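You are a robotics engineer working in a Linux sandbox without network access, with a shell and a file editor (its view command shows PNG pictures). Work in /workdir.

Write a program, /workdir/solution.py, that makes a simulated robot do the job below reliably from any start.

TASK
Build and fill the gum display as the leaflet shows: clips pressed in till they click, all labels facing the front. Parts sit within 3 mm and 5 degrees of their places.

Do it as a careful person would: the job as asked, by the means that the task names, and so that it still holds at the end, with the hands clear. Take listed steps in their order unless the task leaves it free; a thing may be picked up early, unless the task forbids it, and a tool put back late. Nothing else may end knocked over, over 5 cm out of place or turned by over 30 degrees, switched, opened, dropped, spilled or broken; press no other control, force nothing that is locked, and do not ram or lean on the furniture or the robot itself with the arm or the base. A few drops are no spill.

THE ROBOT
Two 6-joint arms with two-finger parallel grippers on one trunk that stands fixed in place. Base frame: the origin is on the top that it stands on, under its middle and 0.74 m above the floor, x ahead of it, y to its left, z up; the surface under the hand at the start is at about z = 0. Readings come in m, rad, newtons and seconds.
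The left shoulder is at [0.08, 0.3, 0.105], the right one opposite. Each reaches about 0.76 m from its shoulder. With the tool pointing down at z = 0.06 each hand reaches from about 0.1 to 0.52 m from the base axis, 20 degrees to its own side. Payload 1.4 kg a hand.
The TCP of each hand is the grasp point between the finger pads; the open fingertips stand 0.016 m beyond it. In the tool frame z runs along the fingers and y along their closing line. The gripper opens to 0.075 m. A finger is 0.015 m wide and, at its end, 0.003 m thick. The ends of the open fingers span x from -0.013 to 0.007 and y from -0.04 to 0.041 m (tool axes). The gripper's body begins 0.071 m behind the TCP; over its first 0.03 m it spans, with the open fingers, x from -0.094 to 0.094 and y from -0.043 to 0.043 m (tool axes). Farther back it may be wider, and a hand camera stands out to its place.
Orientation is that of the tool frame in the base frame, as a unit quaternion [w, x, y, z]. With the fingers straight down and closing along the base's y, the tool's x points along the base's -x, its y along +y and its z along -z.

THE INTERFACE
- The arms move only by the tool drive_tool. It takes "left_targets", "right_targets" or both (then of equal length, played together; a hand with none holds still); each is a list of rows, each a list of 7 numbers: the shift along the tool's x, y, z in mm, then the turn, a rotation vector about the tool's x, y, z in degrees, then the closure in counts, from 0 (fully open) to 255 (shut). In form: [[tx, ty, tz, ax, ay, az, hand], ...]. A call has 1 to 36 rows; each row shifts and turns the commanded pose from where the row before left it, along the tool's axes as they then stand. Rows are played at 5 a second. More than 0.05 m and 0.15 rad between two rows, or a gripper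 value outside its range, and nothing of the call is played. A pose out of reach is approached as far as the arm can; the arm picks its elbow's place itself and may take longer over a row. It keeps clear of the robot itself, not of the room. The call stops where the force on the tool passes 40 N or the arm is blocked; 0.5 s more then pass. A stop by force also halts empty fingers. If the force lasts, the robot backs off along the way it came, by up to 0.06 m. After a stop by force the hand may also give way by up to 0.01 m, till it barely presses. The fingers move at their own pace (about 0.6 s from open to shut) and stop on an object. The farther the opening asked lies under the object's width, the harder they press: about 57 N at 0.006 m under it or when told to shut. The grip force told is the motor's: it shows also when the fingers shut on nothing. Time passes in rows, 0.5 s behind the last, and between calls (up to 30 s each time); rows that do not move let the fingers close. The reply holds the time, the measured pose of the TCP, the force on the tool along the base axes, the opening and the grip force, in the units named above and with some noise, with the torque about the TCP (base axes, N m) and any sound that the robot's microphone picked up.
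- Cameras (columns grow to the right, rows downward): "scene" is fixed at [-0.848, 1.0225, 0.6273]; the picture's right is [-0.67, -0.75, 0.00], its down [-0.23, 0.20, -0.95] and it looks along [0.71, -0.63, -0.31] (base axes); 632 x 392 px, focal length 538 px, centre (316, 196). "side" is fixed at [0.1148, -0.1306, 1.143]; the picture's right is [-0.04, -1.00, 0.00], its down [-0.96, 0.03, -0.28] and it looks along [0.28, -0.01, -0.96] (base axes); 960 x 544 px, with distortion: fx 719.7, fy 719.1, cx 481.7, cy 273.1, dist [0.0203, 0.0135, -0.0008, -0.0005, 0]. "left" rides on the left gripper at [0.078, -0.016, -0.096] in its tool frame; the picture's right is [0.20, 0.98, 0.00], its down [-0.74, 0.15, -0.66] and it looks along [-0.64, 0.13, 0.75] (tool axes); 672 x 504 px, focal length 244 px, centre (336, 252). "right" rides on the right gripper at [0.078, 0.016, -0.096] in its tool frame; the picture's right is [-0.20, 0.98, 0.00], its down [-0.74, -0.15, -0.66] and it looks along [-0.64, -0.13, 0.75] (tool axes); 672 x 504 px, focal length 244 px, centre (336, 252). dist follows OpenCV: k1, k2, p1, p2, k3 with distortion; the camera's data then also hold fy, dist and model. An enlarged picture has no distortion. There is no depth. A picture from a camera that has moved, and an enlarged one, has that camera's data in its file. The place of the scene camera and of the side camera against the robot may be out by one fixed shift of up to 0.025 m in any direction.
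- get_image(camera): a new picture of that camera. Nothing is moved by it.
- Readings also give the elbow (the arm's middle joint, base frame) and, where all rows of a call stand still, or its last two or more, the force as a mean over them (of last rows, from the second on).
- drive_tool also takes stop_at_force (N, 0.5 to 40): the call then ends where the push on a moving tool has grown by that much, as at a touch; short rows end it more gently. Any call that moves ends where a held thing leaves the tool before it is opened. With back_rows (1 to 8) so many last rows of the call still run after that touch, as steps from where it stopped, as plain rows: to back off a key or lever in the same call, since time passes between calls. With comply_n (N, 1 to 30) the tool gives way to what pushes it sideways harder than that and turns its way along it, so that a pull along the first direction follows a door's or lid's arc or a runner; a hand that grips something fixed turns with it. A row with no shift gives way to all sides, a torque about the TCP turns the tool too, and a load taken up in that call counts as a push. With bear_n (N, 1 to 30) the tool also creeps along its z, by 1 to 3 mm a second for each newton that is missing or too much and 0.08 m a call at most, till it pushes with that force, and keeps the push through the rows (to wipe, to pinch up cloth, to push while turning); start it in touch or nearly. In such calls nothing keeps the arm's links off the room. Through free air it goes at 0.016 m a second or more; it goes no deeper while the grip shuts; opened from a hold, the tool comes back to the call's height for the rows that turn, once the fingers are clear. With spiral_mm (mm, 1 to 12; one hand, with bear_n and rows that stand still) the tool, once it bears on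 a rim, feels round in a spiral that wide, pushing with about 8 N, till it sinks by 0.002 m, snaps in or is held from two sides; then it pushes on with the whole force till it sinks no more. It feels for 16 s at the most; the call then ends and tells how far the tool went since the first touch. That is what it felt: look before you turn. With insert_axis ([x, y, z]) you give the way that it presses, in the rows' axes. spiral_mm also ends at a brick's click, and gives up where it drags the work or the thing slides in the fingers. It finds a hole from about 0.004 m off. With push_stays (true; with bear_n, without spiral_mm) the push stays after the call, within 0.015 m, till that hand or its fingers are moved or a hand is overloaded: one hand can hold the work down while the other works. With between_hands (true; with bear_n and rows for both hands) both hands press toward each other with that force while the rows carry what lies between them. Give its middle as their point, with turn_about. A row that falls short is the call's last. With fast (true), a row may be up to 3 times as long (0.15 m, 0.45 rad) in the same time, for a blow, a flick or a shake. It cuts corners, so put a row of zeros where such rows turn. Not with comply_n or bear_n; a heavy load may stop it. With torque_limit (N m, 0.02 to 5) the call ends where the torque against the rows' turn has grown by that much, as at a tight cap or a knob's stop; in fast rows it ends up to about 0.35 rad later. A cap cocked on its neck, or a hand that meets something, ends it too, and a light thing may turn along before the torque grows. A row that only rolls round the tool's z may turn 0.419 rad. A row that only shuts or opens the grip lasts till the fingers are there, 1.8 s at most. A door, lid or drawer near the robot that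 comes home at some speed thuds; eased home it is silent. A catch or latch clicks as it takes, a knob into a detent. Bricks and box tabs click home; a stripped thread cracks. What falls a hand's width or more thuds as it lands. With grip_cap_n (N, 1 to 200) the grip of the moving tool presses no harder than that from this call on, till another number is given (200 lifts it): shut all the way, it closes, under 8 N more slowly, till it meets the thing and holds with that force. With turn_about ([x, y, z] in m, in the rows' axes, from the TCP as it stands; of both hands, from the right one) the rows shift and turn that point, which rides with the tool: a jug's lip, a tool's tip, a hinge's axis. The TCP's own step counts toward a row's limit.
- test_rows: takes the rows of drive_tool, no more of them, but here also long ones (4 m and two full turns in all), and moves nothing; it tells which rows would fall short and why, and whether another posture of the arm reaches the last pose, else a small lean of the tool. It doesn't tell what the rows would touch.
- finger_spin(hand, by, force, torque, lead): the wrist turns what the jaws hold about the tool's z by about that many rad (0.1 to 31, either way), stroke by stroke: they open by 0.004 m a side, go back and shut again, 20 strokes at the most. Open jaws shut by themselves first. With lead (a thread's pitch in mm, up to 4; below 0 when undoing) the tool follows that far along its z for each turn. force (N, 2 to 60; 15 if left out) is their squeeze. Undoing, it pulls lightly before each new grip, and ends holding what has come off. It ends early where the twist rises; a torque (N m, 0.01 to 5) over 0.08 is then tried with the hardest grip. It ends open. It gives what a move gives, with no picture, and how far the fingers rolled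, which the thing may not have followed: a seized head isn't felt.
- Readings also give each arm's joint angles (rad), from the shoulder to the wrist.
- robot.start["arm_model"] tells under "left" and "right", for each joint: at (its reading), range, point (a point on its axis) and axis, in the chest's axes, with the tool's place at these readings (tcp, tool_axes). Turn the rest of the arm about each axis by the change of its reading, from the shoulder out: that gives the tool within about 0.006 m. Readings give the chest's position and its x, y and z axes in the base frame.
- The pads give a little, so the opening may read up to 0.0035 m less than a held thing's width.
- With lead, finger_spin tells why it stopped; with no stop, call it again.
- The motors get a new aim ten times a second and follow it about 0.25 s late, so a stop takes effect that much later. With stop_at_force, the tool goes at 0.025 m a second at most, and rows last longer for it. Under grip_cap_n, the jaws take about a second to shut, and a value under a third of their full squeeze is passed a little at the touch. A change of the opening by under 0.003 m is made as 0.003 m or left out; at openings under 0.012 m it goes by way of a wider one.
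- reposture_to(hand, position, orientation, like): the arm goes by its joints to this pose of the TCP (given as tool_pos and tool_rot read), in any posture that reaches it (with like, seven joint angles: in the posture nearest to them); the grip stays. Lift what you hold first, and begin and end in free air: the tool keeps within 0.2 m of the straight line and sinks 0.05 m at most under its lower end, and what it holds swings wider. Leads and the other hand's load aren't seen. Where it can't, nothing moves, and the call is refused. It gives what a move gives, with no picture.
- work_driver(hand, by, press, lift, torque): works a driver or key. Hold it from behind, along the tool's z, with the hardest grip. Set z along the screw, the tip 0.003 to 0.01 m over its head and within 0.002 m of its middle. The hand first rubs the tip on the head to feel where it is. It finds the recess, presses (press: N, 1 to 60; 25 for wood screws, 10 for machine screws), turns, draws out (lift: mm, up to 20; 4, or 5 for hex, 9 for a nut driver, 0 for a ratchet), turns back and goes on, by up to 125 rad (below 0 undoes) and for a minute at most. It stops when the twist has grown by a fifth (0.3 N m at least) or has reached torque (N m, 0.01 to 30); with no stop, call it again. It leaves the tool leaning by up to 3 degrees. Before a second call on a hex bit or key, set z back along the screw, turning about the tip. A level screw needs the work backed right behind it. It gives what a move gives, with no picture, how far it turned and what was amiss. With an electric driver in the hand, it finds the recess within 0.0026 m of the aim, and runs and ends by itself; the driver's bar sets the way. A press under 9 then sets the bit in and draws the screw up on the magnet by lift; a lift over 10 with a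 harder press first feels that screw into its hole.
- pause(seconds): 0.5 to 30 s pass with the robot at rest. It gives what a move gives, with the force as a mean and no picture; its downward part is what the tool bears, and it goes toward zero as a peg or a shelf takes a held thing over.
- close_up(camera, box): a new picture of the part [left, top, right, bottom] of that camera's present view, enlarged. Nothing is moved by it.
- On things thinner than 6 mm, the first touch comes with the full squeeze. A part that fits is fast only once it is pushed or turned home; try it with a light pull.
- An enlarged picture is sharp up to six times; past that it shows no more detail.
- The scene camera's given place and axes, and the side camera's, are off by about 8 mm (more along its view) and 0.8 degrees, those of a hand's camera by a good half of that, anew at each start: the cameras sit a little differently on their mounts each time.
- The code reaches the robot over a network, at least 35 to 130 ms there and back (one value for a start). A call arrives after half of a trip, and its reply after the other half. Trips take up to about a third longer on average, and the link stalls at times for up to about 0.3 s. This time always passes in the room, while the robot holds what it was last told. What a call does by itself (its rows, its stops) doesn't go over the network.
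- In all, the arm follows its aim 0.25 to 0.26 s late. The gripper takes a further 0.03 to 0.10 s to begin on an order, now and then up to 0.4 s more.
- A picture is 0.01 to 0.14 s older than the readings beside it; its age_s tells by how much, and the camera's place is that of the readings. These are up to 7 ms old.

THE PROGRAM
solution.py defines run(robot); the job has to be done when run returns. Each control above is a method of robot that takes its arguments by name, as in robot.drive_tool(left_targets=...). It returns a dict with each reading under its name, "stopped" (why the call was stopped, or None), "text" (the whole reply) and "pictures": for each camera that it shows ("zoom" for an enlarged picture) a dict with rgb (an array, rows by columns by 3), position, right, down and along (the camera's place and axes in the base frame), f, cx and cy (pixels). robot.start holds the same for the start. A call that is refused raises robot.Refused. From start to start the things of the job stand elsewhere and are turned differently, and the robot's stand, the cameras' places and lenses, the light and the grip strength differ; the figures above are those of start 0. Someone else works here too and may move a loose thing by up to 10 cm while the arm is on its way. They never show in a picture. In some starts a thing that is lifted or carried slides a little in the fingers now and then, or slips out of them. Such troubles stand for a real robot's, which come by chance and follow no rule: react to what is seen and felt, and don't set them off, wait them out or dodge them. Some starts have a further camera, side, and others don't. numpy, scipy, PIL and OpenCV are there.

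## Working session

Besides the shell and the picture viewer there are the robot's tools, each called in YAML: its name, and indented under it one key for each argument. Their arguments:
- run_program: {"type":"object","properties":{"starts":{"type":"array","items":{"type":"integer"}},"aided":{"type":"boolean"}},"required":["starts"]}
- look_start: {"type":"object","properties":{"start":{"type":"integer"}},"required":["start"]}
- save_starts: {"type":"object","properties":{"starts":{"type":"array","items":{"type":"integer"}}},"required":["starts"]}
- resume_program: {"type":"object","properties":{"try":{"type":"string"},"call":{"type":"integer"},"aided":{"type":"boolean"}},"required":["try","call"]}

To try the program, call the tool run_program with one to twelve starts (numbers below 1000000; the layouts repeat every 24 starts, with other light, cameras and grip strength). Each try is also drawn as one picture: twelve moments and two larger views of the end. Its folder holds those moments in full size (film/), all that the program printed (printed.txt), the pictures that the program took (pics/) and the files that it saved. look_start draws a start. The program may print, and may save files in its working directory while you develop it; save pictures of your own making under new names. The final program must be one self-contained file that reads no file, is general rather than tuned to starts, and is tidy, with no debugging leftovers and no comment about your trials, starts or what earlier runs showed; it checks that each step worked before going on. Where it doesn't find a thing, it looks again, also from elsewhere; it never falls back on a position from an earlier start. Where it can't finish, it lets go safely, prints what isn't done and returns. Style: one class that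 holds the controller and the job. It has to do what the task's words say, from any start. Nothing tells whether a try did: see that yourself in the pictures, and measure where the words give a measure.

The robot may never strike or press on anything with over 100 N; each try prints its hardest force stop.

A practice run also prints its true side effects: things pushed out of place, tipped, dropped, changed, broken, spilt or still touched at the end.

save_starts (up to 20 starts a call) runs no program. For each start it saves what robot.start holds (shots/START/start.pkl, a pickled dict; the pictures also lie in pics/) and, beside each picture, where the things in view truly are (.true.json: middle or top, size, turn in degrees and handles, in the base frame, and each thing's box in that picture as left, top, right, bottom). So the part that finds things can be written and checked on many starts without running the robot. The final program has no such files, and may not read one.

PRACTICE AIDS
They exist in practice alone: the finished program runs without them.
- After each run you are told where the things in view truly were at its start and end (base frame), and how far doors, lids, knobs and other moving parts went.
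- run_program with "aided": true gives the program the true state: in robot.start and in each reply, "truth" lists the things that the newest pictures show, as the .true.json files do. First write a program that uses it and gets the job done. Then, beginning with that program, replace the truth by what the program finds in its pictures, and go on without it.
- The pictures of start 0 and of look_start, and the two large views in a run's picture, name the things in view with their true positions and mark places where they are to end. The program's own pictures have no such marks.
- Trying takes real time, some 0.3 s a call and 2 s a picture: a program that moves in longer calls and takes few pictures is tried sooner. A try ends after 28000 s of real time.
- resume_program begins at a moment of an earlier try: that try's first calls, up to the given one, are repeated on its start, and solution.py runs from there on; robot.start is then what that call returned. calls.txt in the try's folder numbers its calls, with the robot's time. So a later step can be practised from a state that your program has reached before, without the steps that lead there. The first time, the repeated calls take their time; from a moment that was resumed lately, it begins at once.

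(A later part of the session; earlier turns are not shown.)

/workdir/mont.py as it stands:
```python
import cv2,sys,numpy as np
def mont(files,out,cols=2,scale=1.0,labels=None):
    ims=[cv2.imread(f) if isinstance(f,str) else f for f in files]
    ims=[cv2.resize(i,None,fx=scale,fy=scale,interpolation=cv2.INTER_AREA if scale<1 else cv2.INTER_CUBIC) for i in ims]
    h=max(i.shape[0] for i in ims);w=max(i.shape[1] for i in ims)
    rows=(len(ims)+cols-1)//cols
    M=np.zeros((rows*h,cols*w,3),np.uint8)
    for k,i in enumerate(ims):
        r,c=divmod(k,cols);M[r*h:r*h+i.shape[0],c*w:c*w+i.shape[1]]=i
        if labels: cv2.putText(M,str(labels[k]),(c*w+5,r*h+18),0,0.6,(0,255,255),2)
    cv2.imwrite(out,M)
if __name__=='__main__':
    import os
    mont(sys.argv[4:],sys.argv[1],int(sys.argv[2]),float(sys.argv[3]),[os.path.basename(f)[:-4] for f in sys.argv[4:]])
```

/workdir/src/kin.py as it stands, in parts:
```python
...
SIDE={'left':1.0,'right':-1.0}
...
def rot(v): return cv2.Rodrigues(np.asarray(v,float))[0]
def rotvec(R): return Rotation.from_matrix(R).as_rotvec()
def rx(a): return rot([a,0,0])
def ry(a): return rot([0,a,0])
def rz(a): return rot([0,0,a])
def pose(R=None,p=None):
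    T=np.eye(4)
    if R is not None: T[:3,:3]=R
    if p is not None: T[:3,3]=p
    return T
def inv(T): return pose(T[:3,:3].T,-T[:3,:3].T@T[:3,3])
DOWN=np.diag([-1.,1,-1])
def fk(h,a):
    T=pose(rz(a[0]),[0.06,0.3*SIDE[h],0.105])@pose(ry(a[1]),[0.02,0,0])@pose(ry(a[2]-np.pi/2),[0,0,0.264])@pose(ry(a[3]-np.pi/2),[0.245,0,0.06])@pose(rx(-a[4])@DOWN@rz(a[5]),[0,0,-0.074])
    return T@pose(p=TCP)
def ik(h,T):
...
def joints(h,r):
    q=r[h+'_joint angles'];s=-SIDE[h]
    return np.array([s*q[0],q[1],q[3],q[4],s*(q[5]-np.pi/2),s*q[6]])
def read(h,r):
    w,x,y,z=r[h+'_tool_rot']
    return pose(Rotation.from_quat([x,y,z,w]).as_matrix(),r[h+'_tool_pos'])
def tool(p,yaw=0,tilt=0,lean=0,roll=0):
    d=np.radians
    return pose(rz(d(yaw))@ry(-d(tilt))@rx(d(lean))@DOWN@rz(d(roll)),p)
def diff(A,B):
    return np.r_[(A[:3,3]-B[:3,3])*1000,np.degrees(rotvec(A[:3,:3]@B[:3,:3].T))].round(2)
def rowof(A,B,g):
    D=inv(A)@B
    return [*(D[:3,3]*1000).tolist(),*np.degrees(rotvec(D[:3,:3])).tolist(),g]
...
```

View /workdir/v/a.png

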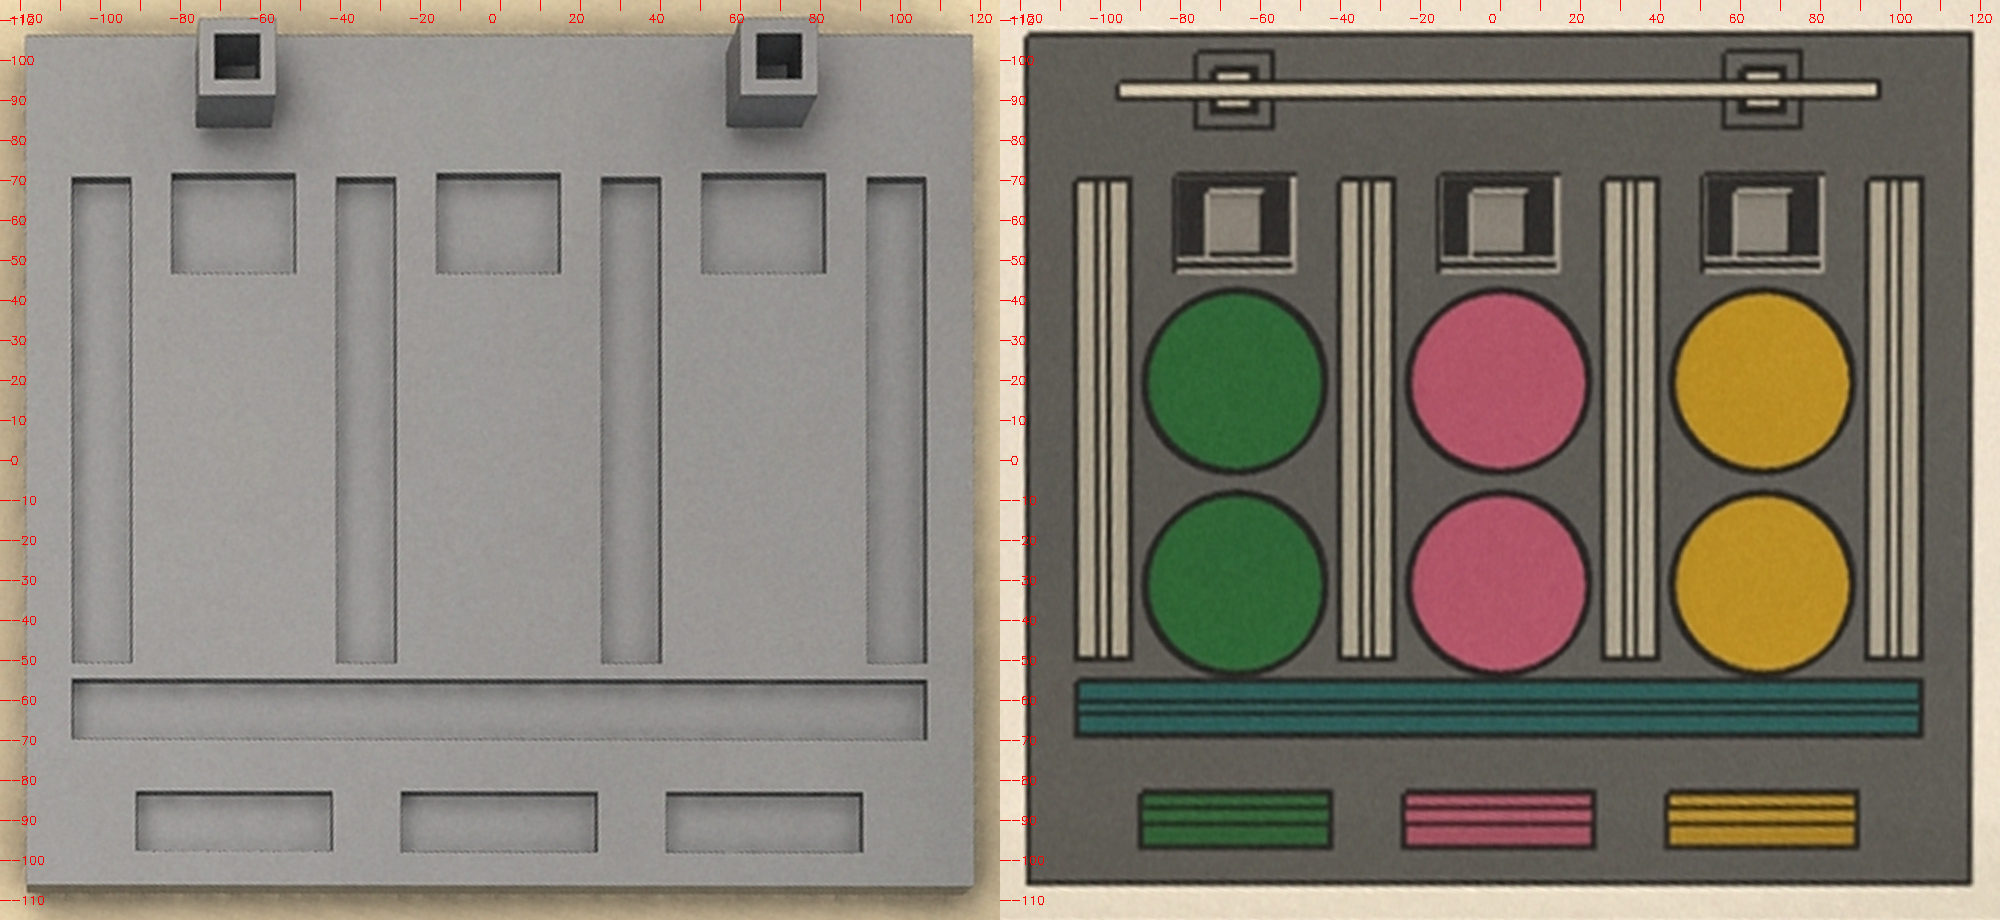

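```bash
cd /workdir; cat > src/vis0.py <<'E'
from scipy.spatial import ConvexHull
from types import SimpleNamespace as NS
def box(x0,x1,y0,y1,z0,z1): return np.array([[x,y,z] for x in (x0,x1) for y in (y0,y1) for z in (z0,z1)],float)
def xf(T,P): return P@T[:3,:3].T+T[:3,3]
def hull_planes(v):
    return np.unique(ConvexHull(v).equations.round(7),axis=0)
def hull_edges(v):
    H=ConvexHull(v);E=[]
    for i,(s,nb) in enumerate(zip(H.simplices,H.neighbors)):
        for k,j in enumerate(nb):
            if j>i and H.equations[i,:3]@H.equations[j,:3]<0.9999:
                a,b=np.delete(s,k);E.append((v[a],v[b],H.equations[i,:3],H.equations[j,:3]))
    return E
def hidden(planes,eye,P,eps=1e-4):
    a=planes[:,:3]@eye+planes[:,3]+eps;b=(P-eye)@planes[:,:3].T
    with np.errstate(divide='ignore',invalid='ignore'): t=-a/b
    lo=np.where(b<0,t,0).max(1).clip(0);hi=np.where(b>=0,t,1).min(1).clip(max=1)
    return lo<hi
def campose(p): 
    R=np.column_stack([p['right'],p['down'],p['along']]);u,_,vt=np.linalg.svd(R)
    return pose(u@vt,p['position'])
def proj(p,X): return X[:,:2]/X[:,2:]*p['f']+[p['cx']-.5,p['cy']-.5]
def samp(img,uv):
    s=uv.shape[:-1];m=uv.reshape(s[0],-1,2).astype(np.float32)
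    return cv2.remap(img,m,None,cv2.INTER_LINEAR,borderMode=cv2.BORDER_REPLICATE).reshape(*s,-1)
E
cat > basefit.py <<'E'
exec(open('src/kin.py').read());exec(open('src/vis0.py').read())
import glob,sys
from mont import mont
def base_model(top=12,depth=5,cl=0.6,sy=92.5,so=9.6,si=5.6,H=38):
    S=[]
    def rim(cx,cy,hx,hy,z,kind):
        c=[(cx-hx,cy-hy),(cx+hx,cy-hy),(cx+hx,cy+hy),(cx-hx,cy+hy)]
        for k in range(4):
            a=np.array([*c[k],z]);b=np.array([*c[(k+1)%4],z]);L=np.linalg.norm(b-a);t=(b-a)/L;n=np.array([t[1],-t[0],0])
            m=max(2,int(round(L/5)*5/4))
            for s in (np.arange(m)+1)/(m+1): S.append([*(a+(b-a)*s)/1000,*t,*n,kind])
    rim(0,0,118,106,top,0);rim(0,0,118,106,0,1)
    pk=[(x,10,7,60) for x in(-99,-33,33,99)]+[(x,59,15,12) for x in (-66,0,66)]+[(0,-62,106,7)]+[(x,-90,24,7) for x in(-66,0,66)]
    for x,y,a,b in pk: rim(x,y,a+cl,b+cl,top,2);rim(x,y,a+cl,b+cl,top-depth,3)
    for x in(-66,66): rim(x,sy,so,so,H,4);rim(x,sy,si,si,H,5);rim(x,sy,so,so,top,6)
    return np.array(S)
SOCK=[hull_planes(box(x-9.6,x+9.6,83,102,10,38)/1000) for x in(-66,66)]
def visible(S,T,p,mask):
    eye=inv(T)[:3,3];X=xf(T,S[:,:3]);uv=proj(p,X);k=S[:,9]
    fr=((eye-S[:,:3])*S[:,6:9]).sum(1)/np.linalg.norm(eye-S[:,:3],axis=1)
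    ok=(X[:,2]>.03)&(uv[:,0]>3)&(uv[:,0]<668)&(uv[:,1]>3)&(uv[:,1]<500)
    ok&=~(((k==1)|(k==6))&(fr<0.3))&~((k==3)&(fr>-0.4))&~((k==2)&(fr<0)&(fr>-0.4))&~(((k==0)|(k==4))&(fr>0)&(fr<.2))
    for s in SOCK: ok&=~hidden(s,eye,S[:,:3],1e-3)
    ok[ok]&=mask[uv[ok,1].astype(int),uv[ok,0].astype(int)]==0
    return ok
def normals(S,T,p):
    X=xf(T,S[:,:3]);uv=proj(p,X);d=proj(p,xf(T,S[:,:3]+S[:,3:6]*1e-4))-uv;d/=np.linalg.norm(d,axis=1)[:,None]
    n=np.c_[d[:,1],-d[:,0]];o=proj(p,xf(T,S[:,:3]+S[:,6:9]*1e-4))-uv
    return X,uv,n*np.sign((n*o).sum(1))[:,None]
def match(g,uv,n,R,pol):
    s=np.arange(-R-1,R+1.01,.25);v=samp(g,uv[:,None]+n[:,None]*s[None,:,None])[...,0]
    d=(v[:,4:]-v[:,:-4]);s=s[2:-2];d=np.where(pol[:,None]==0,abs(d),d*pol[:,None])
    pk=(d[:,1:-1]>=d[:,2:])&(d[:,1:-1]>=d[:,:-2]);i=np.argmax(pk*d[:,1:-1]*np.exp(-.5*(s[1:-1]/R*1.2)**2),1)+1;a=np.arange(len(i))
    i=i.clip(2,len(s)-3);l,c,r=d[a,i-2],d[a,i],d[a,i+2]
    return s[i]+(.25*(l-r)/np.minimum(l-2*c+r,-1e-6)).clip(-.3,.3),c
def fit(S,T,p,im,mask):
    g=np.log(cv2.GaussianBlur(im.astype(np.float32).mean(2),(0,0),1.5)+10);gr=np.dstack([cv2.Sobel(g,-1,1,0),cv2.Sobel(g,-1,0,1)])/8
    POL=np.array([0,1,1,-1,0,1,1])
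    best=(-1,None)
    for rzz in np.radians([-4,-2,0,2,4]):
      for a in np.radians(np.arange(-7,7.1,.5)):
        V=S[visible(S,T,p,mask)][::3];_,_,n=normals(V,T,p);pol=POL[V[:,9].astype(int)]
        for b in np.radians(np.arange(-7,7.1,.5)):
            T1=pose(rot([a,b,rzz]))@T;d=(samp(gr,proj(p,xf(T1,V[:,:3]))[None])[0]*n).sum(1);d=np.where(pol==0,abs(d),d*pol).clip(-.02,.04).mean()
            if d>best[0]:best=(d,T1)
    T=best[1];g=cv2.GaussianBlur(im.astype(np.float32).mean(2),(0,0),.6)
    for R in (10,8,6,5,4,3,2,2,1.5,1.5):
        ok=visible(S,T,p,mask);V=S[ok];X,uv,n=normals(V,T,p);e,c=match(g,uv,n,R,POL[V[:,9].astype(int)])
        gx=np.c_[n,-(n*X[:,:2]).sum(1)/X[:,2]]*p['f']/X[:,2:];J=np.c_[gx,np.cross(X,gx)];x=np.zeros(6);w0=(c/10).clip(0,1)
        for it in range(8):
            w=w0/(1+((e-J@x)/(R/4))**2)**2;x=np.linalg.solve(J.T@(J*w[:,None])+np.eye(6),J.T@(w*e))
        T=pose(rot(x[3:]),x[:3])@T
    return T,np.flatnonzero(ok),uv+n*e[:,None],n,w,e-J@x
if __name__=='__main__':
    run=sys.argv[1];log=pickle.load(open(run+'/log.pkl','rb'));F=sorted(glob.glob(run+'/pics/*right.png'))[1:]
    S=base_model();B=pose(rz(np.radians(-76)),[.434,-.169,0]);out=[];ims=[]
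    for (cmd,r,p),f in zip(log,F):
        im=cv2.imread(f);m=(cv2.blur(im.mean(2),(5,5))<62).astype(np.uint8);m[:200]=0;m=cv2.dilate(cv2.morphologyEx(m,cv2.MORPH_OPEN,np.ones((7,7))),np.ones((13,13)));m[370:,140:560]=1
        C=campose(p);T,idx,uv,n,w,e=fit(S,inv(C)@B,p,im,m)
        print(len(idx),(w>.3).mean().round(2),np.sqrt((w*e*e).sum()/w.sum()).round(2),diff(B@inv(T),C),diff(inv(read('right',r))@C,np.eye(4)))
        out.append((cmd,r,p,T,idx,uv,n,w))
        for u,ww in zip(uv,w): cv2.circle(im,tuple(np.round(u).astype(int)),1,(0,255,0) if ww>.3 else (0,0,255))
        ims.append(im)
    pickle.dump(out,open('basefit.pkl','wb'));mont(ims[:6],'v/a.png',3)
E
python3 basefit.py runs/005_start0
```

```text
457 0.62 0.19 [ 7.9   4.78 -6.03 -1.85  2.01 -2.22] [ 77.83  15.76 -96.11 -29.49 -36.12  96.84]
492 0.66 0.19 [  1.    -7.23 -13.26  -0.57   3.06  -2.47] [ 77.92  15.52 -96.07 -29.61 -36.29  96.76]
390 0.59 0.18 [ 3.37  4.96 -2.76 -1.65  1.63 -2.62] [ 77.23  15.95 -96.69 -29.49 -36.17  96.91]
438 0.66 0.19 [ 1.2   6.33 -5.21  0.12  2.81 -2.58] [ 77.87  15.94 -96.01 -29.48 -36.19  96.83]
545 0.64 0.19 [-2.98 -1.74 -6.89 -0.28  2.14 -2.82] [ 78.21  15.64 -95.97 -29.56 -36.22  96.57]
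565 0.58 0.21 [ 3.13  1.01 -8.75 -0.29  1.49 -2.43] [ 78.38  16.1  -95.65 -29.49 -36.31  96.86]
397 0.69 0.18 [-4.06 -7.58 -5.48 -1.92  2.38 -2.93] [ 77.53  16.06 -96.23 -29.57 -36.34  96.78]
471 0.66 0.18 [ 1.42 -6.68 -7.04 -0.59  1.48 -2.39] [ 78.    15.95 -95.72 -29.59 -36.35  96.73]
586 0.6 0.21 [ 2.49  3.34 -6.33 -0.68  1.47 -2.49] [ 77.98  16.06 -95.81 -29.48 -36.16  96.8 ]
490 0.71 0.17 [10.07  1.81 -8.52 -2.26  1.65 -2.75] [ 78.13  15.7  -96.02 -29.56 -36.09  96.73]
547 0.71 0.16 [10.33  2.34 -9.91 -1.69  2.37 -2.7 ] [ 77.87  15.75 -96.19 -29.47 -36.17  96.76]
543 0.69 0.18 [ 4.04  4.8  -5.93 -0.92  2.01 -2.74] [ 77.47  16.39 -96.24 -29.54 -36.1   96.82]
653 0.6 0.22 [  6.43   0.18 -10.48  -0.85   0.91  -2.34] [ 77.98  15.98 -95.25 -29.64 -36.18  97.  ]
235 0.29 0.13 [-2.34 13.84 -9.04 -0.49  3.4  -2.53] [ 78.07  16.14 -95.98 -29.46 -36.05  96.79]
357 0.59 0.19 [-0.96 -4.09 -8.22 -0.92  1.52 -2.52] [ 77.51  16.09 -95.82 -29.73 -36.14  96.67]
608 0.43 0.2 [12.63  1.14  1.39  0.04  3.71 -3.6 ] [ 76.46  16.63 -95.66 -29.44 -36.36  97.08]
494 0.67 0.17 [-1.3  -3.55 -4.57 -0.88  1.18 -2.54] [ 78.17  15.5  -96.35 -29.61 -36.23  96.79]
508 0.71 0.18 [-0.28  4.19 -2.1  -1.2   1.88 -2.7 ] [ 77.82  15.9  -96.09 -29.55 -36.17  96.84]
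510 0.68 0.18 [ 1.53  5.93 -2.13 -1.33  2.61 -2.68] [ 78.1   15.77 -95.95 -29.52 -36.06  96.75]
629 0.63 0.19 [-5.34 -3.94 -7.77 -0.7   3.04 -2.7 ] [ 78.8   15.56 -96.21 -29.42 -36.28  96.85]
518 0.33 0.23 [-2.54 -3.07 -5.89  0.16  1.12 -1.19] [ 77.96  16.02 -96.02 -29.37 -36.14  96.94]
660 0.57 0.21 [ 3.74  2.99 -8.03 -0.78  1.29 -2.52] [ 77.79  15.61 -96.17 -29.57 -36.04  96.71]
508 0.67 0.19 [ 0.35 -5.09 -9.18 -0.26  1.64 -2.25] [ 78.09  15.89 -95.78 -29.63 -36.31  96.83]
486 0.65 0.18 [ 4.59  6.24 -2.74 -0.22  3.32 -2.54] [ 77.69  15.81 -95.95 -29.48 -36.12  96.9 ]
617 0.6 0.2 [-3.91 -4.96 -8.06 -0.33  2.77 -2.77] [ 77.82  15.65 -95.92 -29.71 -36.21  96.8 ]
627 0.65 0.2 [ 2.23 -0.68 -7.28 -1.27  0.75 -2.58] [ 77.88  16.21 -96.06 -29.54 -36.24  96.84]
408 0.7 0.19 [ 3.74  1.17 -8.7  -0.79  0.76 -2.08] [ 77.9   16.08 -95.76 -29.43 -36.24  96.85]
750 0.5 0.21 [ 0.42 -1.82 -6.85 -0.8   0.5  -2.21] [ 77.99  15.57 -95.69 -29.68 -36.1   96.55]
456 0.7 0.19 [ -5.56  -3.24 -10.42  -0.48   3.18  -2.51] [ 78.15  15.65 -95.73 -29.57 -36.27  96.8 ]
587 0.69 0.16 [-3.04 -4.16 -7.13 -0.55  2.04 -2.68] [ 78.03  16.02 -95.97 -29.58 -36.34  96.78]
545 0.75 0.16 [ 4.25  4.55 -5.81 -0.97  1.87 -2.62] [ 77.7   16.02 -96.18 -29.46 -36.05  96.87]
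554 0.37 0.21 [ 0.54 -3.34 -2.08  0.91  1.76 -1.66] [ 77.59  16.35 -95.77 -29.44 -36.21  96.93]
576 0.7 0.16 [ 1.75  4.33 -2.99 -1.49  2.31 -3.1 ] [ 77.93  15.45 -95.85 -29.53 -36.09  96.81]
488 0.65 0.18 [-0.12 -3.47 -8.14 -0.72  1.5  -2.5 ] [ 77.71  16.24 -95.99 -29.45 -36.53  96.65]
445 0.69 0.18 [-4.78 -5.68 -7.07 -1.23  2.78 -2.63] [ 77.72  15.91 -96.33 -29.47 -36.2   96.74]
431 0.55 0.2 [10.63  3.92 -7.28 -0.88  2.96 -2.55] [ 77.61  16.14 -96.14 -29.37 -36.19  96.97]
```

View /workdir/v/a.png

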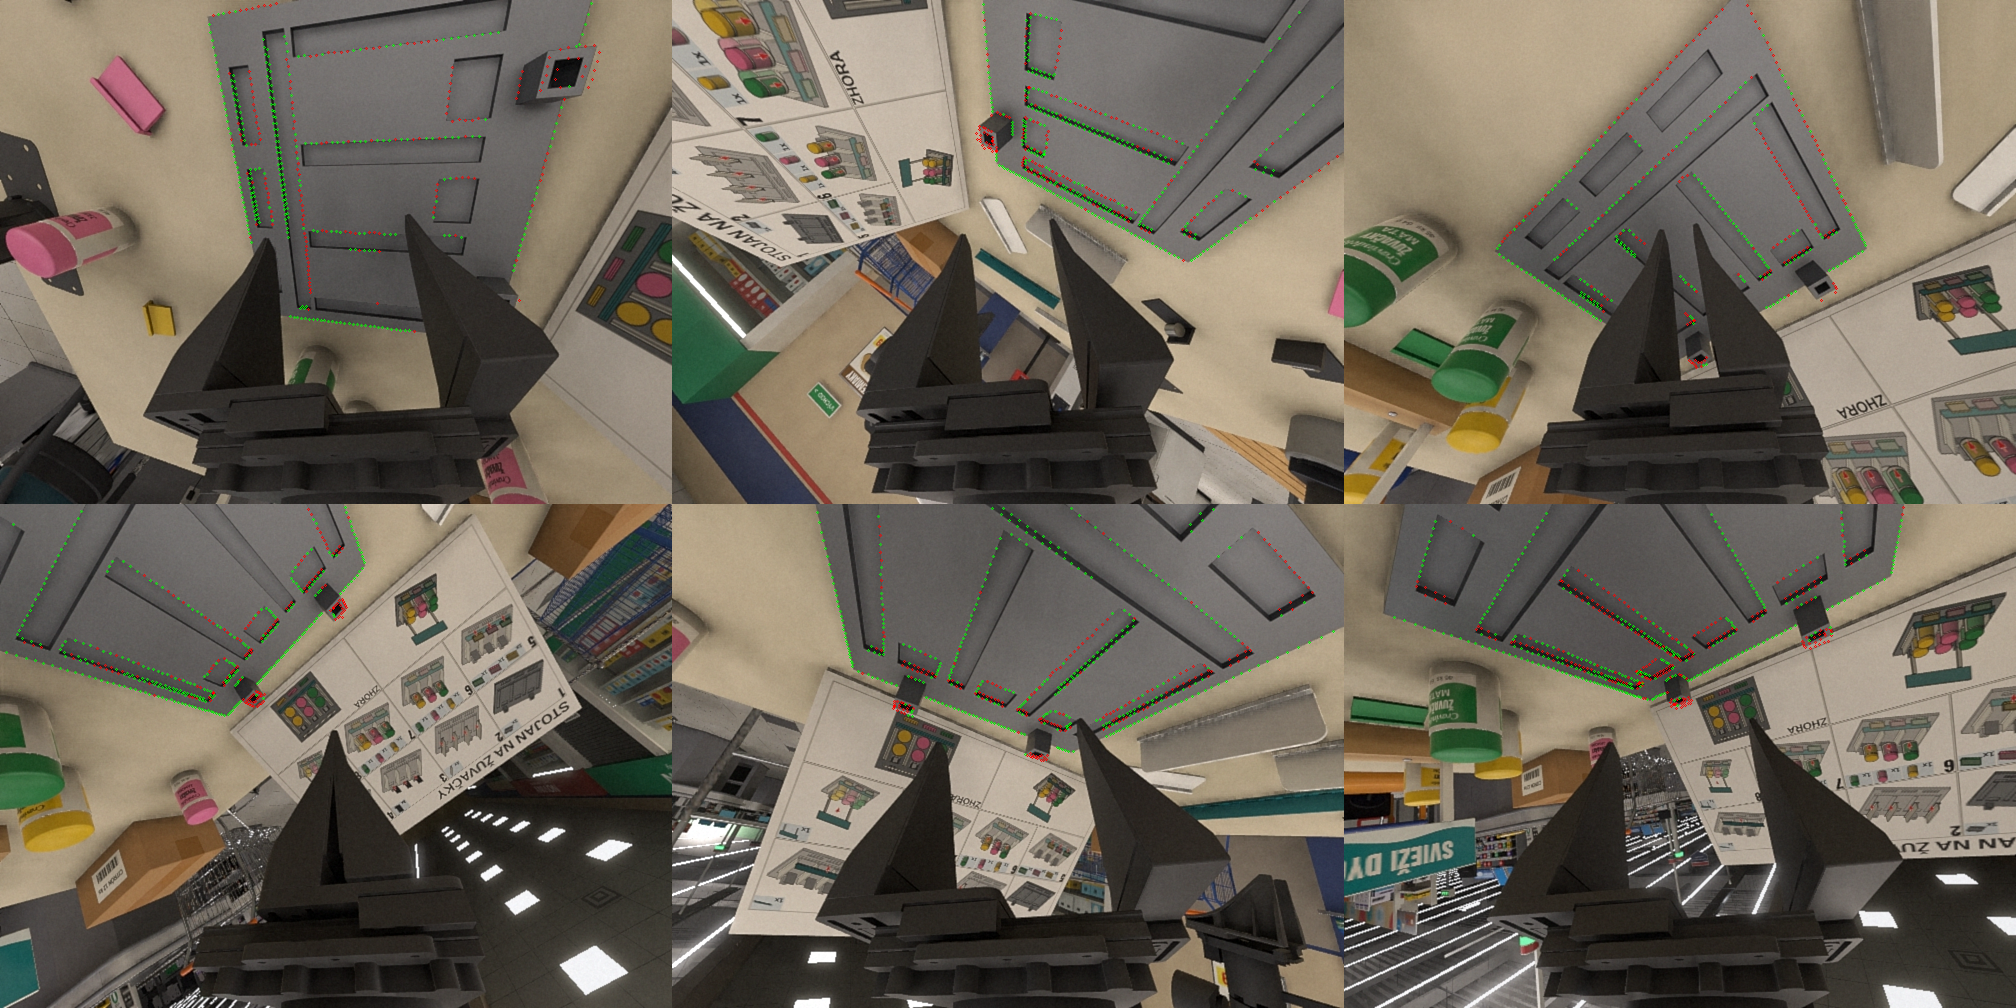

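```bash
cd /workdir; cat > ba.py <<'E'
from basefit import *
from scipy.optimize import least_squares
D=pickle.load(open('basefit.pkl','rb'));D=[d for d in D if (d[7]>.3).mean()>.54]
x0=np.array([12,5,.6,92.5,9.6,5.6,38])
def res(x):
    S=base_model(*x[:7]);S0=base_model();o=[]
    assert len(S)==len(S0)
    for k,(cmd,r,p,T,idx,uv,n,w) in enumerate(D):
        y=x[9+6*k:15+6*k];T1=pose(rot(y[3:]/100),y[:3]/1000)@T
        o.append(((proj(p,xf(T1,S[idx,:3]))-uv+x[7:9])*n).sum(1))
    return np.concatenate(o)
s=least_squares(res,np.r_[x0,0,0,np.zeros(6*len(D))],loss='cauchy',f_scale=.3,max_nfev=15)
print(s.x[:9]);e=res(s.x);K=np.concatenate([base_model()[d[4],9] for d in D])
for k in range(7): print(k,(K==k).sum(),np.percentile(e[K==k],[10,25,50,75,90]))
E
python3 ba.py
```

```text
[11.283  4.492  0.554 92.368  9.335  5.402 35.574  0.023 -0.005]
0 3657 [-0.361 -0.211 -0.061  0.074  0.188]
1 9 [-0.182 -0.139  0.026  0.14   0.24 ]
2 8320 [-0.39  -0.184  0.027  0.208  0.352]
3 2645 [-0.219 -0.125  0.001  0.141  0.263]
4 749 [-2.58  -0.98  -0.075  0.364  2.367]
5 311 [-2.367 -0.395 -0.015  0.208  0.476]
6 215 [-0.204  0.016  0.157  0.274  0.361]
```

```bash
cd /workdir; sed -i 's/top=12,depth=5,cl=0.6,sy=92.5,so=9.6,si=5.6,H=38/top=14,depth=4.3,cl=0.6,sy=92.5,so=9.6,si=5.6,H=38/' basefit.py; sed -i 's/x0=np.array(\[12,5,/x0=np.array([14,4.3,/' ba.py; python3 basefit.py runs/005_start0 | cut -c1-14 | tr '\n' ';'; python3 ba.py
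cat > kinfit.py <<'E'
from basefit import *
from scipy.optimize import least_squares
D=pickle.load(open('basefit.pkl','rb'));h='right'
Q=np.array([joints(h,d[1]) for d in D]);dQ=np.vstack([np.zeros(6),np.diff(Q,axis=0)])
M=[inv(read(h,d[1]))@campose(d[2]) for d in D];M0=pose(Rotation.from_matrix([m[:3,:3] for m in M]).mean().as_matrix(),np.mean([m[:3,3] for m in M],0));print(M0.round(4).tolist())
good=np.array([(d[7]>.3).mean()>.54 for d in D]);good[0]=False
Qc=np.array([ik(h,campose(d[2])@inv(M0)) if ik(h,campose(d[2])@inv(M0)) is not None else q for d,q in zip(D,Q)])
def grav(a):
    T1=pose(rz(a[0]))@pose(ry(a[1]),[0.02,0,0]);T2=T1@pose(ry(a[2]-np.pi/2),[0,0,0.264]);T3=T2@pose(ry(a[3]-np.pi/2),[0.245,0,0.06]);T4=T3@pose(rx(-a[4])@DOWN@rz(a[5]),[0,0,-0.074])
    return 9.81*(1.24*xf(T1,np.array([0,0,.13]))[2]+.85*xf(T2,np.array([.12,0,.054]))[2]+.46*xf(T3,np.array([.05,0,-.05]))[2]+1.0*xf(T4,np.array([0,0,.05]))[2])
G=np.array([[-(grav(a+e*1e-4)-grav(a))/1e-4 for e in np.eye(6)] for a in Qc])
Er=np.array([ik(h,d[0])-q for d,q in zip(D,Qc)])
for name,ug,ub in (('offs',0,0),('grav',1,0),('back',1,1),('err',1,2)):
    def res(x,full=False):
        o=[];B=pose(rz(np.radians(-76+x[26])),[.434+x[24]/1000,-.169+x[25]/1000,0])
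        for k in np.flatnonzero(good):
            a=Qc[k]+np.radians(x[:6]+ug*x[12:18]*G[k]+x[18:24]*[0,np.sign(dQ[k]),np.degrees(Er[k])][ub])
            C=fk(h,a)@M0@pose(rot(np.radians(x[9:12])),x[6:9]/1000);o.append(np.r_[((B@inv(D[k][3]))[:3,3]-C[:3,3])*1000,5*np.degrees(rotvec((B@inv(D[k][3]))[:3,:3]@C[:3,:3].T))])
        if full: return np.array(o)/[1,1,1,5,5,5]
        return np.r_[np.ravel(o),x[:24]*.1,x[24:]*3]
    s=least_squares(res,np.zeros(27),loss='soft_l1');print(name,res(s.x,1).std(0));print(s.x[:24].reshape(4,6),s.x[24:])
E
python3 kinfit.py
```

```text
426 0.61 0.18 ;492 0.74 0.17 ;386 0.66 0.18 ;438 0.81 0.16 ;540 0.69 0.18 ;564 0.77 0.17 ;398 0.75 0.18 ;470 0.65 0.18 ;580 0.76 0.17 ;491 0.7 0.17 [;547 0.72 0.17 ;541 0.67 0.19 ;652 0.77 0.17 ;236 0.26 0.18 ;351 0.73 0.17 ;609 0.75 0.17 ;492 0.67 0.17 ;503 0.7 0.18 [;508 0.73 0.16 ;630 0.73 0.18 ;511 0.39 0.18 ;656 0.69 0.16 ;506 0.76 0.17 ;484 0.73 0.16 ;613 0.71 0.17 ;624 0.76 0.16 ;407 0.84 0.16 ;741 0.63 0.16 ;455 0.73 0.17 ;613 0.68 0.17 ;541 0.72 0.18 ;604 0.73 0.17 ;571 0.69 0.16 ;486 0.68 0.18 ;446 0.69 0.17 ;427 0.62 0.17 ;[14.601  4.48   0.544 92.15   9.41   5.276 38.556  0.05  -0.081]
0 4096 [-0.354 -0.197 -0.058  0.077  0.213]
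1 49 [-0.823 -0.411  0.004  0.764  1.683]
2 9329 [-0.404 -0.182  0.032  0.204  0.348]
3 3000 [-0.226 -0.125  0.001  0.133  0.263]
4 782 [-0.392 -0.241 -0.066  0.12   0.34 ]
5 309 [-0.297 -0.132  0.059  0.19   0.303]
6 227 [0.046 0.197 0.327 0.436 0.517]
[[-0.2024, -0.7387, -0.643, 0.0779], [0.9793, -0.1531, -0.1325, 0.0159], [-0.0006, -0.6565, 0.7544, -0.096], [0.0, 0.0, 0.0, 1.0]]
offs [0.905 0.667 0.556 0.112 0.139 0.154]
[[-0.121  0.312 -0.131  2.198  0.872  2.011]
 [ 0.633 -4.854  0.323 -0.264 -0.012  0.156]
 [-0.    -0.    -0.     0.     0.    -0.   ]
 [ 0.    -0.     0.    -0.     0.    -0.   ]] [-6.262 -0.172  0.294]
grav [0.919 0.754 0.513 0.11  0.089 0.149]
[[-0.221  0.905 -2.335  2.323  0.875  2.027]
 [ 0.625 -5.388  0.817 -0.269 -0.059  0.161]
 [-0.    -0.036  0.303  0.115  0.373  0.   ]
 [-0.    -0.    -0.     0.     0.    -0.   ]] [-4.388 -0.152  0.148]
back [0.804 0.559 0.554 0.112 0.089 0.127]
[[-0.283  1.137 -3.076  2.422  0.851  2.03 ]
 [ 0.653 -5.049  0.841 -0.318 -0.037  0.146]
 [ 0.    -0.033  0.396  0.002  0.546 -0.   ]
 [-0.133 -0.024  0.001  0.001 -0.002 -0.002]] [-3.301 -0.146  0.111]
err [0.876 0.654 0.57  0.108 0.087 0.14 ]
[[-0.2    1.092 -2.727  2.359  0.865  1.995]
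 [ 0.616 -5.099  0.731 -0.291 -0.062  0.166]
 [-0.    -0.04   0.35   0.057  0.282  0.   ]
 [-0.498 -0.005  0.038  0.077 -0.124 -0.059]] [-3.727 -0.151  0.142]
```

```bash
cd /workdir; cat > src/dev.py <<'E'
MOUNT={'right':pose(np.array([[-0.2024,-0.7387,-0.643],[0.9793,-0.1531,-0.1325],[-0.0006,-0.6565,0.7544]]),[.078,.016,-.096]),
       'left':pose(np.array([[0.2024,-0.7387,-0.643],[0.9793,0.1531,0.1325],[0.0006,-0.6565,0.7544]]),[.078,-.016,-.096])}
class Dev:
    def __init__(s,robot):
        s.robot=robot;s.r=robot.start;s.cmd={h:read(h,s.r) for h in SIDE};s.g={h:0 for h in SIDE};s.log=[]
    def drive(s,h,rows,**k):
        s.r=s.robot.drive_tool(**{h+'_targets':rows},**k)
        if s.r['stopped']: print('STOP',s.r['stopped'])
        return s.r
    def goq(s,h,b,g=None):
        if g is not None: s.g[h]=g
        a=ik(h,s.cmd[h]);b=np.array(b,float)
        for n in range(1,99):
            P=[fk(h,a+(b-a)*k/n) for k in range(n+1)]
            rows=[rowof(P[k],P[k+1],s.g[h]) for k in range(n)]
            if all(np.linalg.norm(w[:3])<45 and np.linalg.norm(w[3:6])<8 for w in rows):break
        s.cmd[h]=P[-1]
        for k in range(0,n,36): s.drive(h,rows[k:k+36])
        e=diff(read(h,s.r),P[-1])
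        if abs(e).max()>6: print('ERR',h,b,e,s.r['text'][:300])
    def go(s,h,T,g=None):
        b=ik(h,T)
        if b is None: print('no ik');return False
        s.goq(h,b,g);return True
    def pic(s,c,name,box=None):
        r=s.robot.close_up(camera=c,box=[float(b) for b in box]) if box is not None else s.robot.get_image(camera=c)
        p=dict(r['pictures']['zoom' if box is not None else c]);p['name']=name;p['cam']=c;p['r']={k:v for k,v in s.r.items() if k!='pictures'};p['truth']=r.get('truth')
        s.log.append(p);return p
    def save(s): pickle.dump(s.log,open('log.pkl','wb'))
E
cat > src/e2.py <<'E'
def run(robot):
    d=Dev(robot);S=robot.start['pictures']['side'];C=campose(S)
    d.go('right',tool([0.2,-0.48,0.25],-50,25))
    d.go('left',tool([0.36,0.3,0.25],0,25))
    d.goq('left',[1.3,-.2,1.5,1.5,0,0])
    P=np.array([.45,-.2,.35]);v=S['position']-P;v/=np.linalg.norm(v);z=np.array([1,.25,0]);z=z-v*(z@v);z/=np.linalg.norm(z)
    for nm,R in (('x',np.c_[-v,np.cross(z,-v),z]),('y',np.c_[np.cross(v,z),v,z])):
        for g in (0,255):
            d.go('right',pose(R,P),g);d.drive('right',[[0,0,0,0,0,0,g]]*3)
            for back,w in ((.04,75),(.2,260)):
                u=proj(S,xf(inv(C),(P-z*back)[None]))[0]
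                d.pic('side',f'grip{nm}{g}_{w}',[u[0]-w,max(0,u[1]-w),u[0]+w,min(544,u[1]+w)])
    d.g['right']=0
    for h,s in (('right',-1),('left',1)):
        for a1,a5,a6 in ((-.9,-.6,1.9),(0,-.6,1.9),(.9,-.6,1.9),(.9,.6,-1.9),(0,.6,-1.9),(-.9,.6,-1.9)):
            d.goq(h,[a1,-.2,1.5,1.5,a5,a6]);d.pic(h,'survey')
        d.goq(h,[1.3*s,-.2,1.5,1.5,0,0])
    d.save()
E
cat src/kin.py src/vis0.py src/dev.py src/e2.py > solution.py; python3 -c "
exec(open('solution.py').read())
for h in SIDE:
  for a5,a6 in ((-.6,1.9),(.6,1.9),(.6,-1.9),(-.6,-1.9)):
    T=fk(h,[0,-.2,1.5,1.5,a5,a6]);C=T@MOUNT[h];print(h,a5,a6,T[:3,3],C[:3,3],C[:3,2],C[:3,1])
"
```

```text
left -0.6 1.9 [0.324 0.428 0.315] [0.292 0.439 0.435] [ 0.254 -0.112 -0.961] [-0.128 -0.988  0.081]
left 0.6 1.9 [0.34  0.24  0.271] [0.338 0.36  0.307] [ 0.008 -0.964 -0.268] [-0.412 -0.247  0.877]
left 0.6 -1.9 [0.324 0.172 0.315] [0.322 0.169 0.44 ] [ 0.002  0.041 -0.999] [-0.42   0.907  0.036]
left -0.6 -1.9 [0.34  0.36  0.271] [0.364 0.249 0.322] [-0.212  0.893 -0.397] [-0.666  0.165  0.728]
right -0.6 1.9 [ 0.324 -0.172  0.315] [ 0.322 -0.169  0.44 ] [ 0.002 -0.041 -0.999] [-0.42  -0.907  0.036]
right 0.6 1.9 [ 0.34  -0.36   0.271] [ 0.364 -0.249  0.322] [-0.212 -0.893 -0.397] [-0.666 -0.165  0.728]
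right 0.6 -1.9 [ 0.324 -0.428  0.315] [ 0.292 -0.439  0.435] [ 0.254  0.112 -0.961] [-0.128  0.988  0.081]
right -0.6 -1.9 [ 0.34  -0.24   0.271] [ 0.338 -0.36   0.307] [ 0.008  0.964 -0.268] [-0.412  0.247  0.877]
```

run_program:
  starts: [0]
  aided: true

```text
start 0: the program ran to its end; ended at 69 s after 45 calls; force stops 0; side effects: none; picture: runs/006_start0/film.png
truly, at the start (base frame, m): display base middle [0.434, -0.169, 0.019], turned -76.0 degrees; mint gum pot middle [0.428, -0.362, 0.038], turned -100.0 degrees; mint gum pot middle [0.33, -0.359, 0.038], turned 28.0 degrees; strawberry gum pot middle [0.18, -0.268, 0.038], turned -176.0 degrees; strawberry gum pot middle [0.64, -0.39, 0.038], turned 76.0 degrees; lemon gum pot middle [0.516, -0.637, 0.038], turned -28.0 degrees; lemon gum pot middle [0.493, -0.428, 0.038], turned -91.0 degrees; header sign middle [0.428, -0.541, 0.089], turned -173.0 degrees; lane divider middle [0.381, -0.003, 0.02], turned -83.0 degrees; lane divider middle [0.293, 0.087, 0.02], turned -83.0 degrees; lane divider middle [0.254, 0.359, 0.005], turned 113.0 degrees; lane divider middle [0.471, 0.106, 0.005], turned -139.0 degrees; front rail middle [0.409, 0.254, 0.013], turned 18.0 degrees; pusher middle [0.153, -0.065, 0.012], turned -103.0 degrees; mint price ticket middle [0.419, -0.467, 0.004], turned -167.0 degrees; pusher middle [0.232, 0.023, 0.012], turned 86.0 degrees
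truly, at the end (base frame, m): display base middle [0.434, -0.169, 0.019], turned -76.0 degrees; mint gum pot middle [0.428, -0.362, 0.038], turned -100.0 degrees; mint gum pot middle [0.33, -0.359, 0.038], turned 28.0 degrees; strawberry gum pot middle [0.18, -0.268, 0.038], turned -176.0 degrees; strawberry gum pot middle [0.64, -0.39, 0.038], turned 76.0 degrees; lemon gum pot middle [0.516, -0.637, 0.038], turned -28.0 degrees; lemon gum pot middle [0.493, -0.428, 0.038], turned -91.0 degrees; header sign middle [0.428, -0.541, 0.089], turned -173.0 degrees; lane divider middle [0.381, -0.003, 0.02], turned -83.0 degrees; lane divider middle [0.293, 0.087, 0.02], turned -83.0 degrees; lane divider middle [0.254, 0.359, 0.005], turned 113.0 degrees; lane divider middle [0.471, 0.106, 0.005], turned -139.0 degrees; front rail middle [0.409, 0.254, 0.013], turned 18.0 degrees; pusher middle [0.153, -0.065, 0.012], turned -103.0 degrees; mint price ticket middle [0.419, -0.467, 0.004], turned -167.0 degrees; pusher middle [0.232, 0.023, 0.012], turned 86.0 degrees
```

```bash
cd /workdir; python3 -c "
from mont import *
import pickle
L=pickle.load(open('runs/006_start0/log.pkl','rb'))
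I=[p['rgb'][...,::-1].copy() for p in L]
g=lambda i:(255*(i/255.)**.6).astype(np.uint8)[:,160:800]
mont([g(I[k]) for k in (0,2,1,4,6,5)],'v/a.png',3)
mont(I[8:20],'v/b.png',4,.72)"
```

```text
(no output)
```

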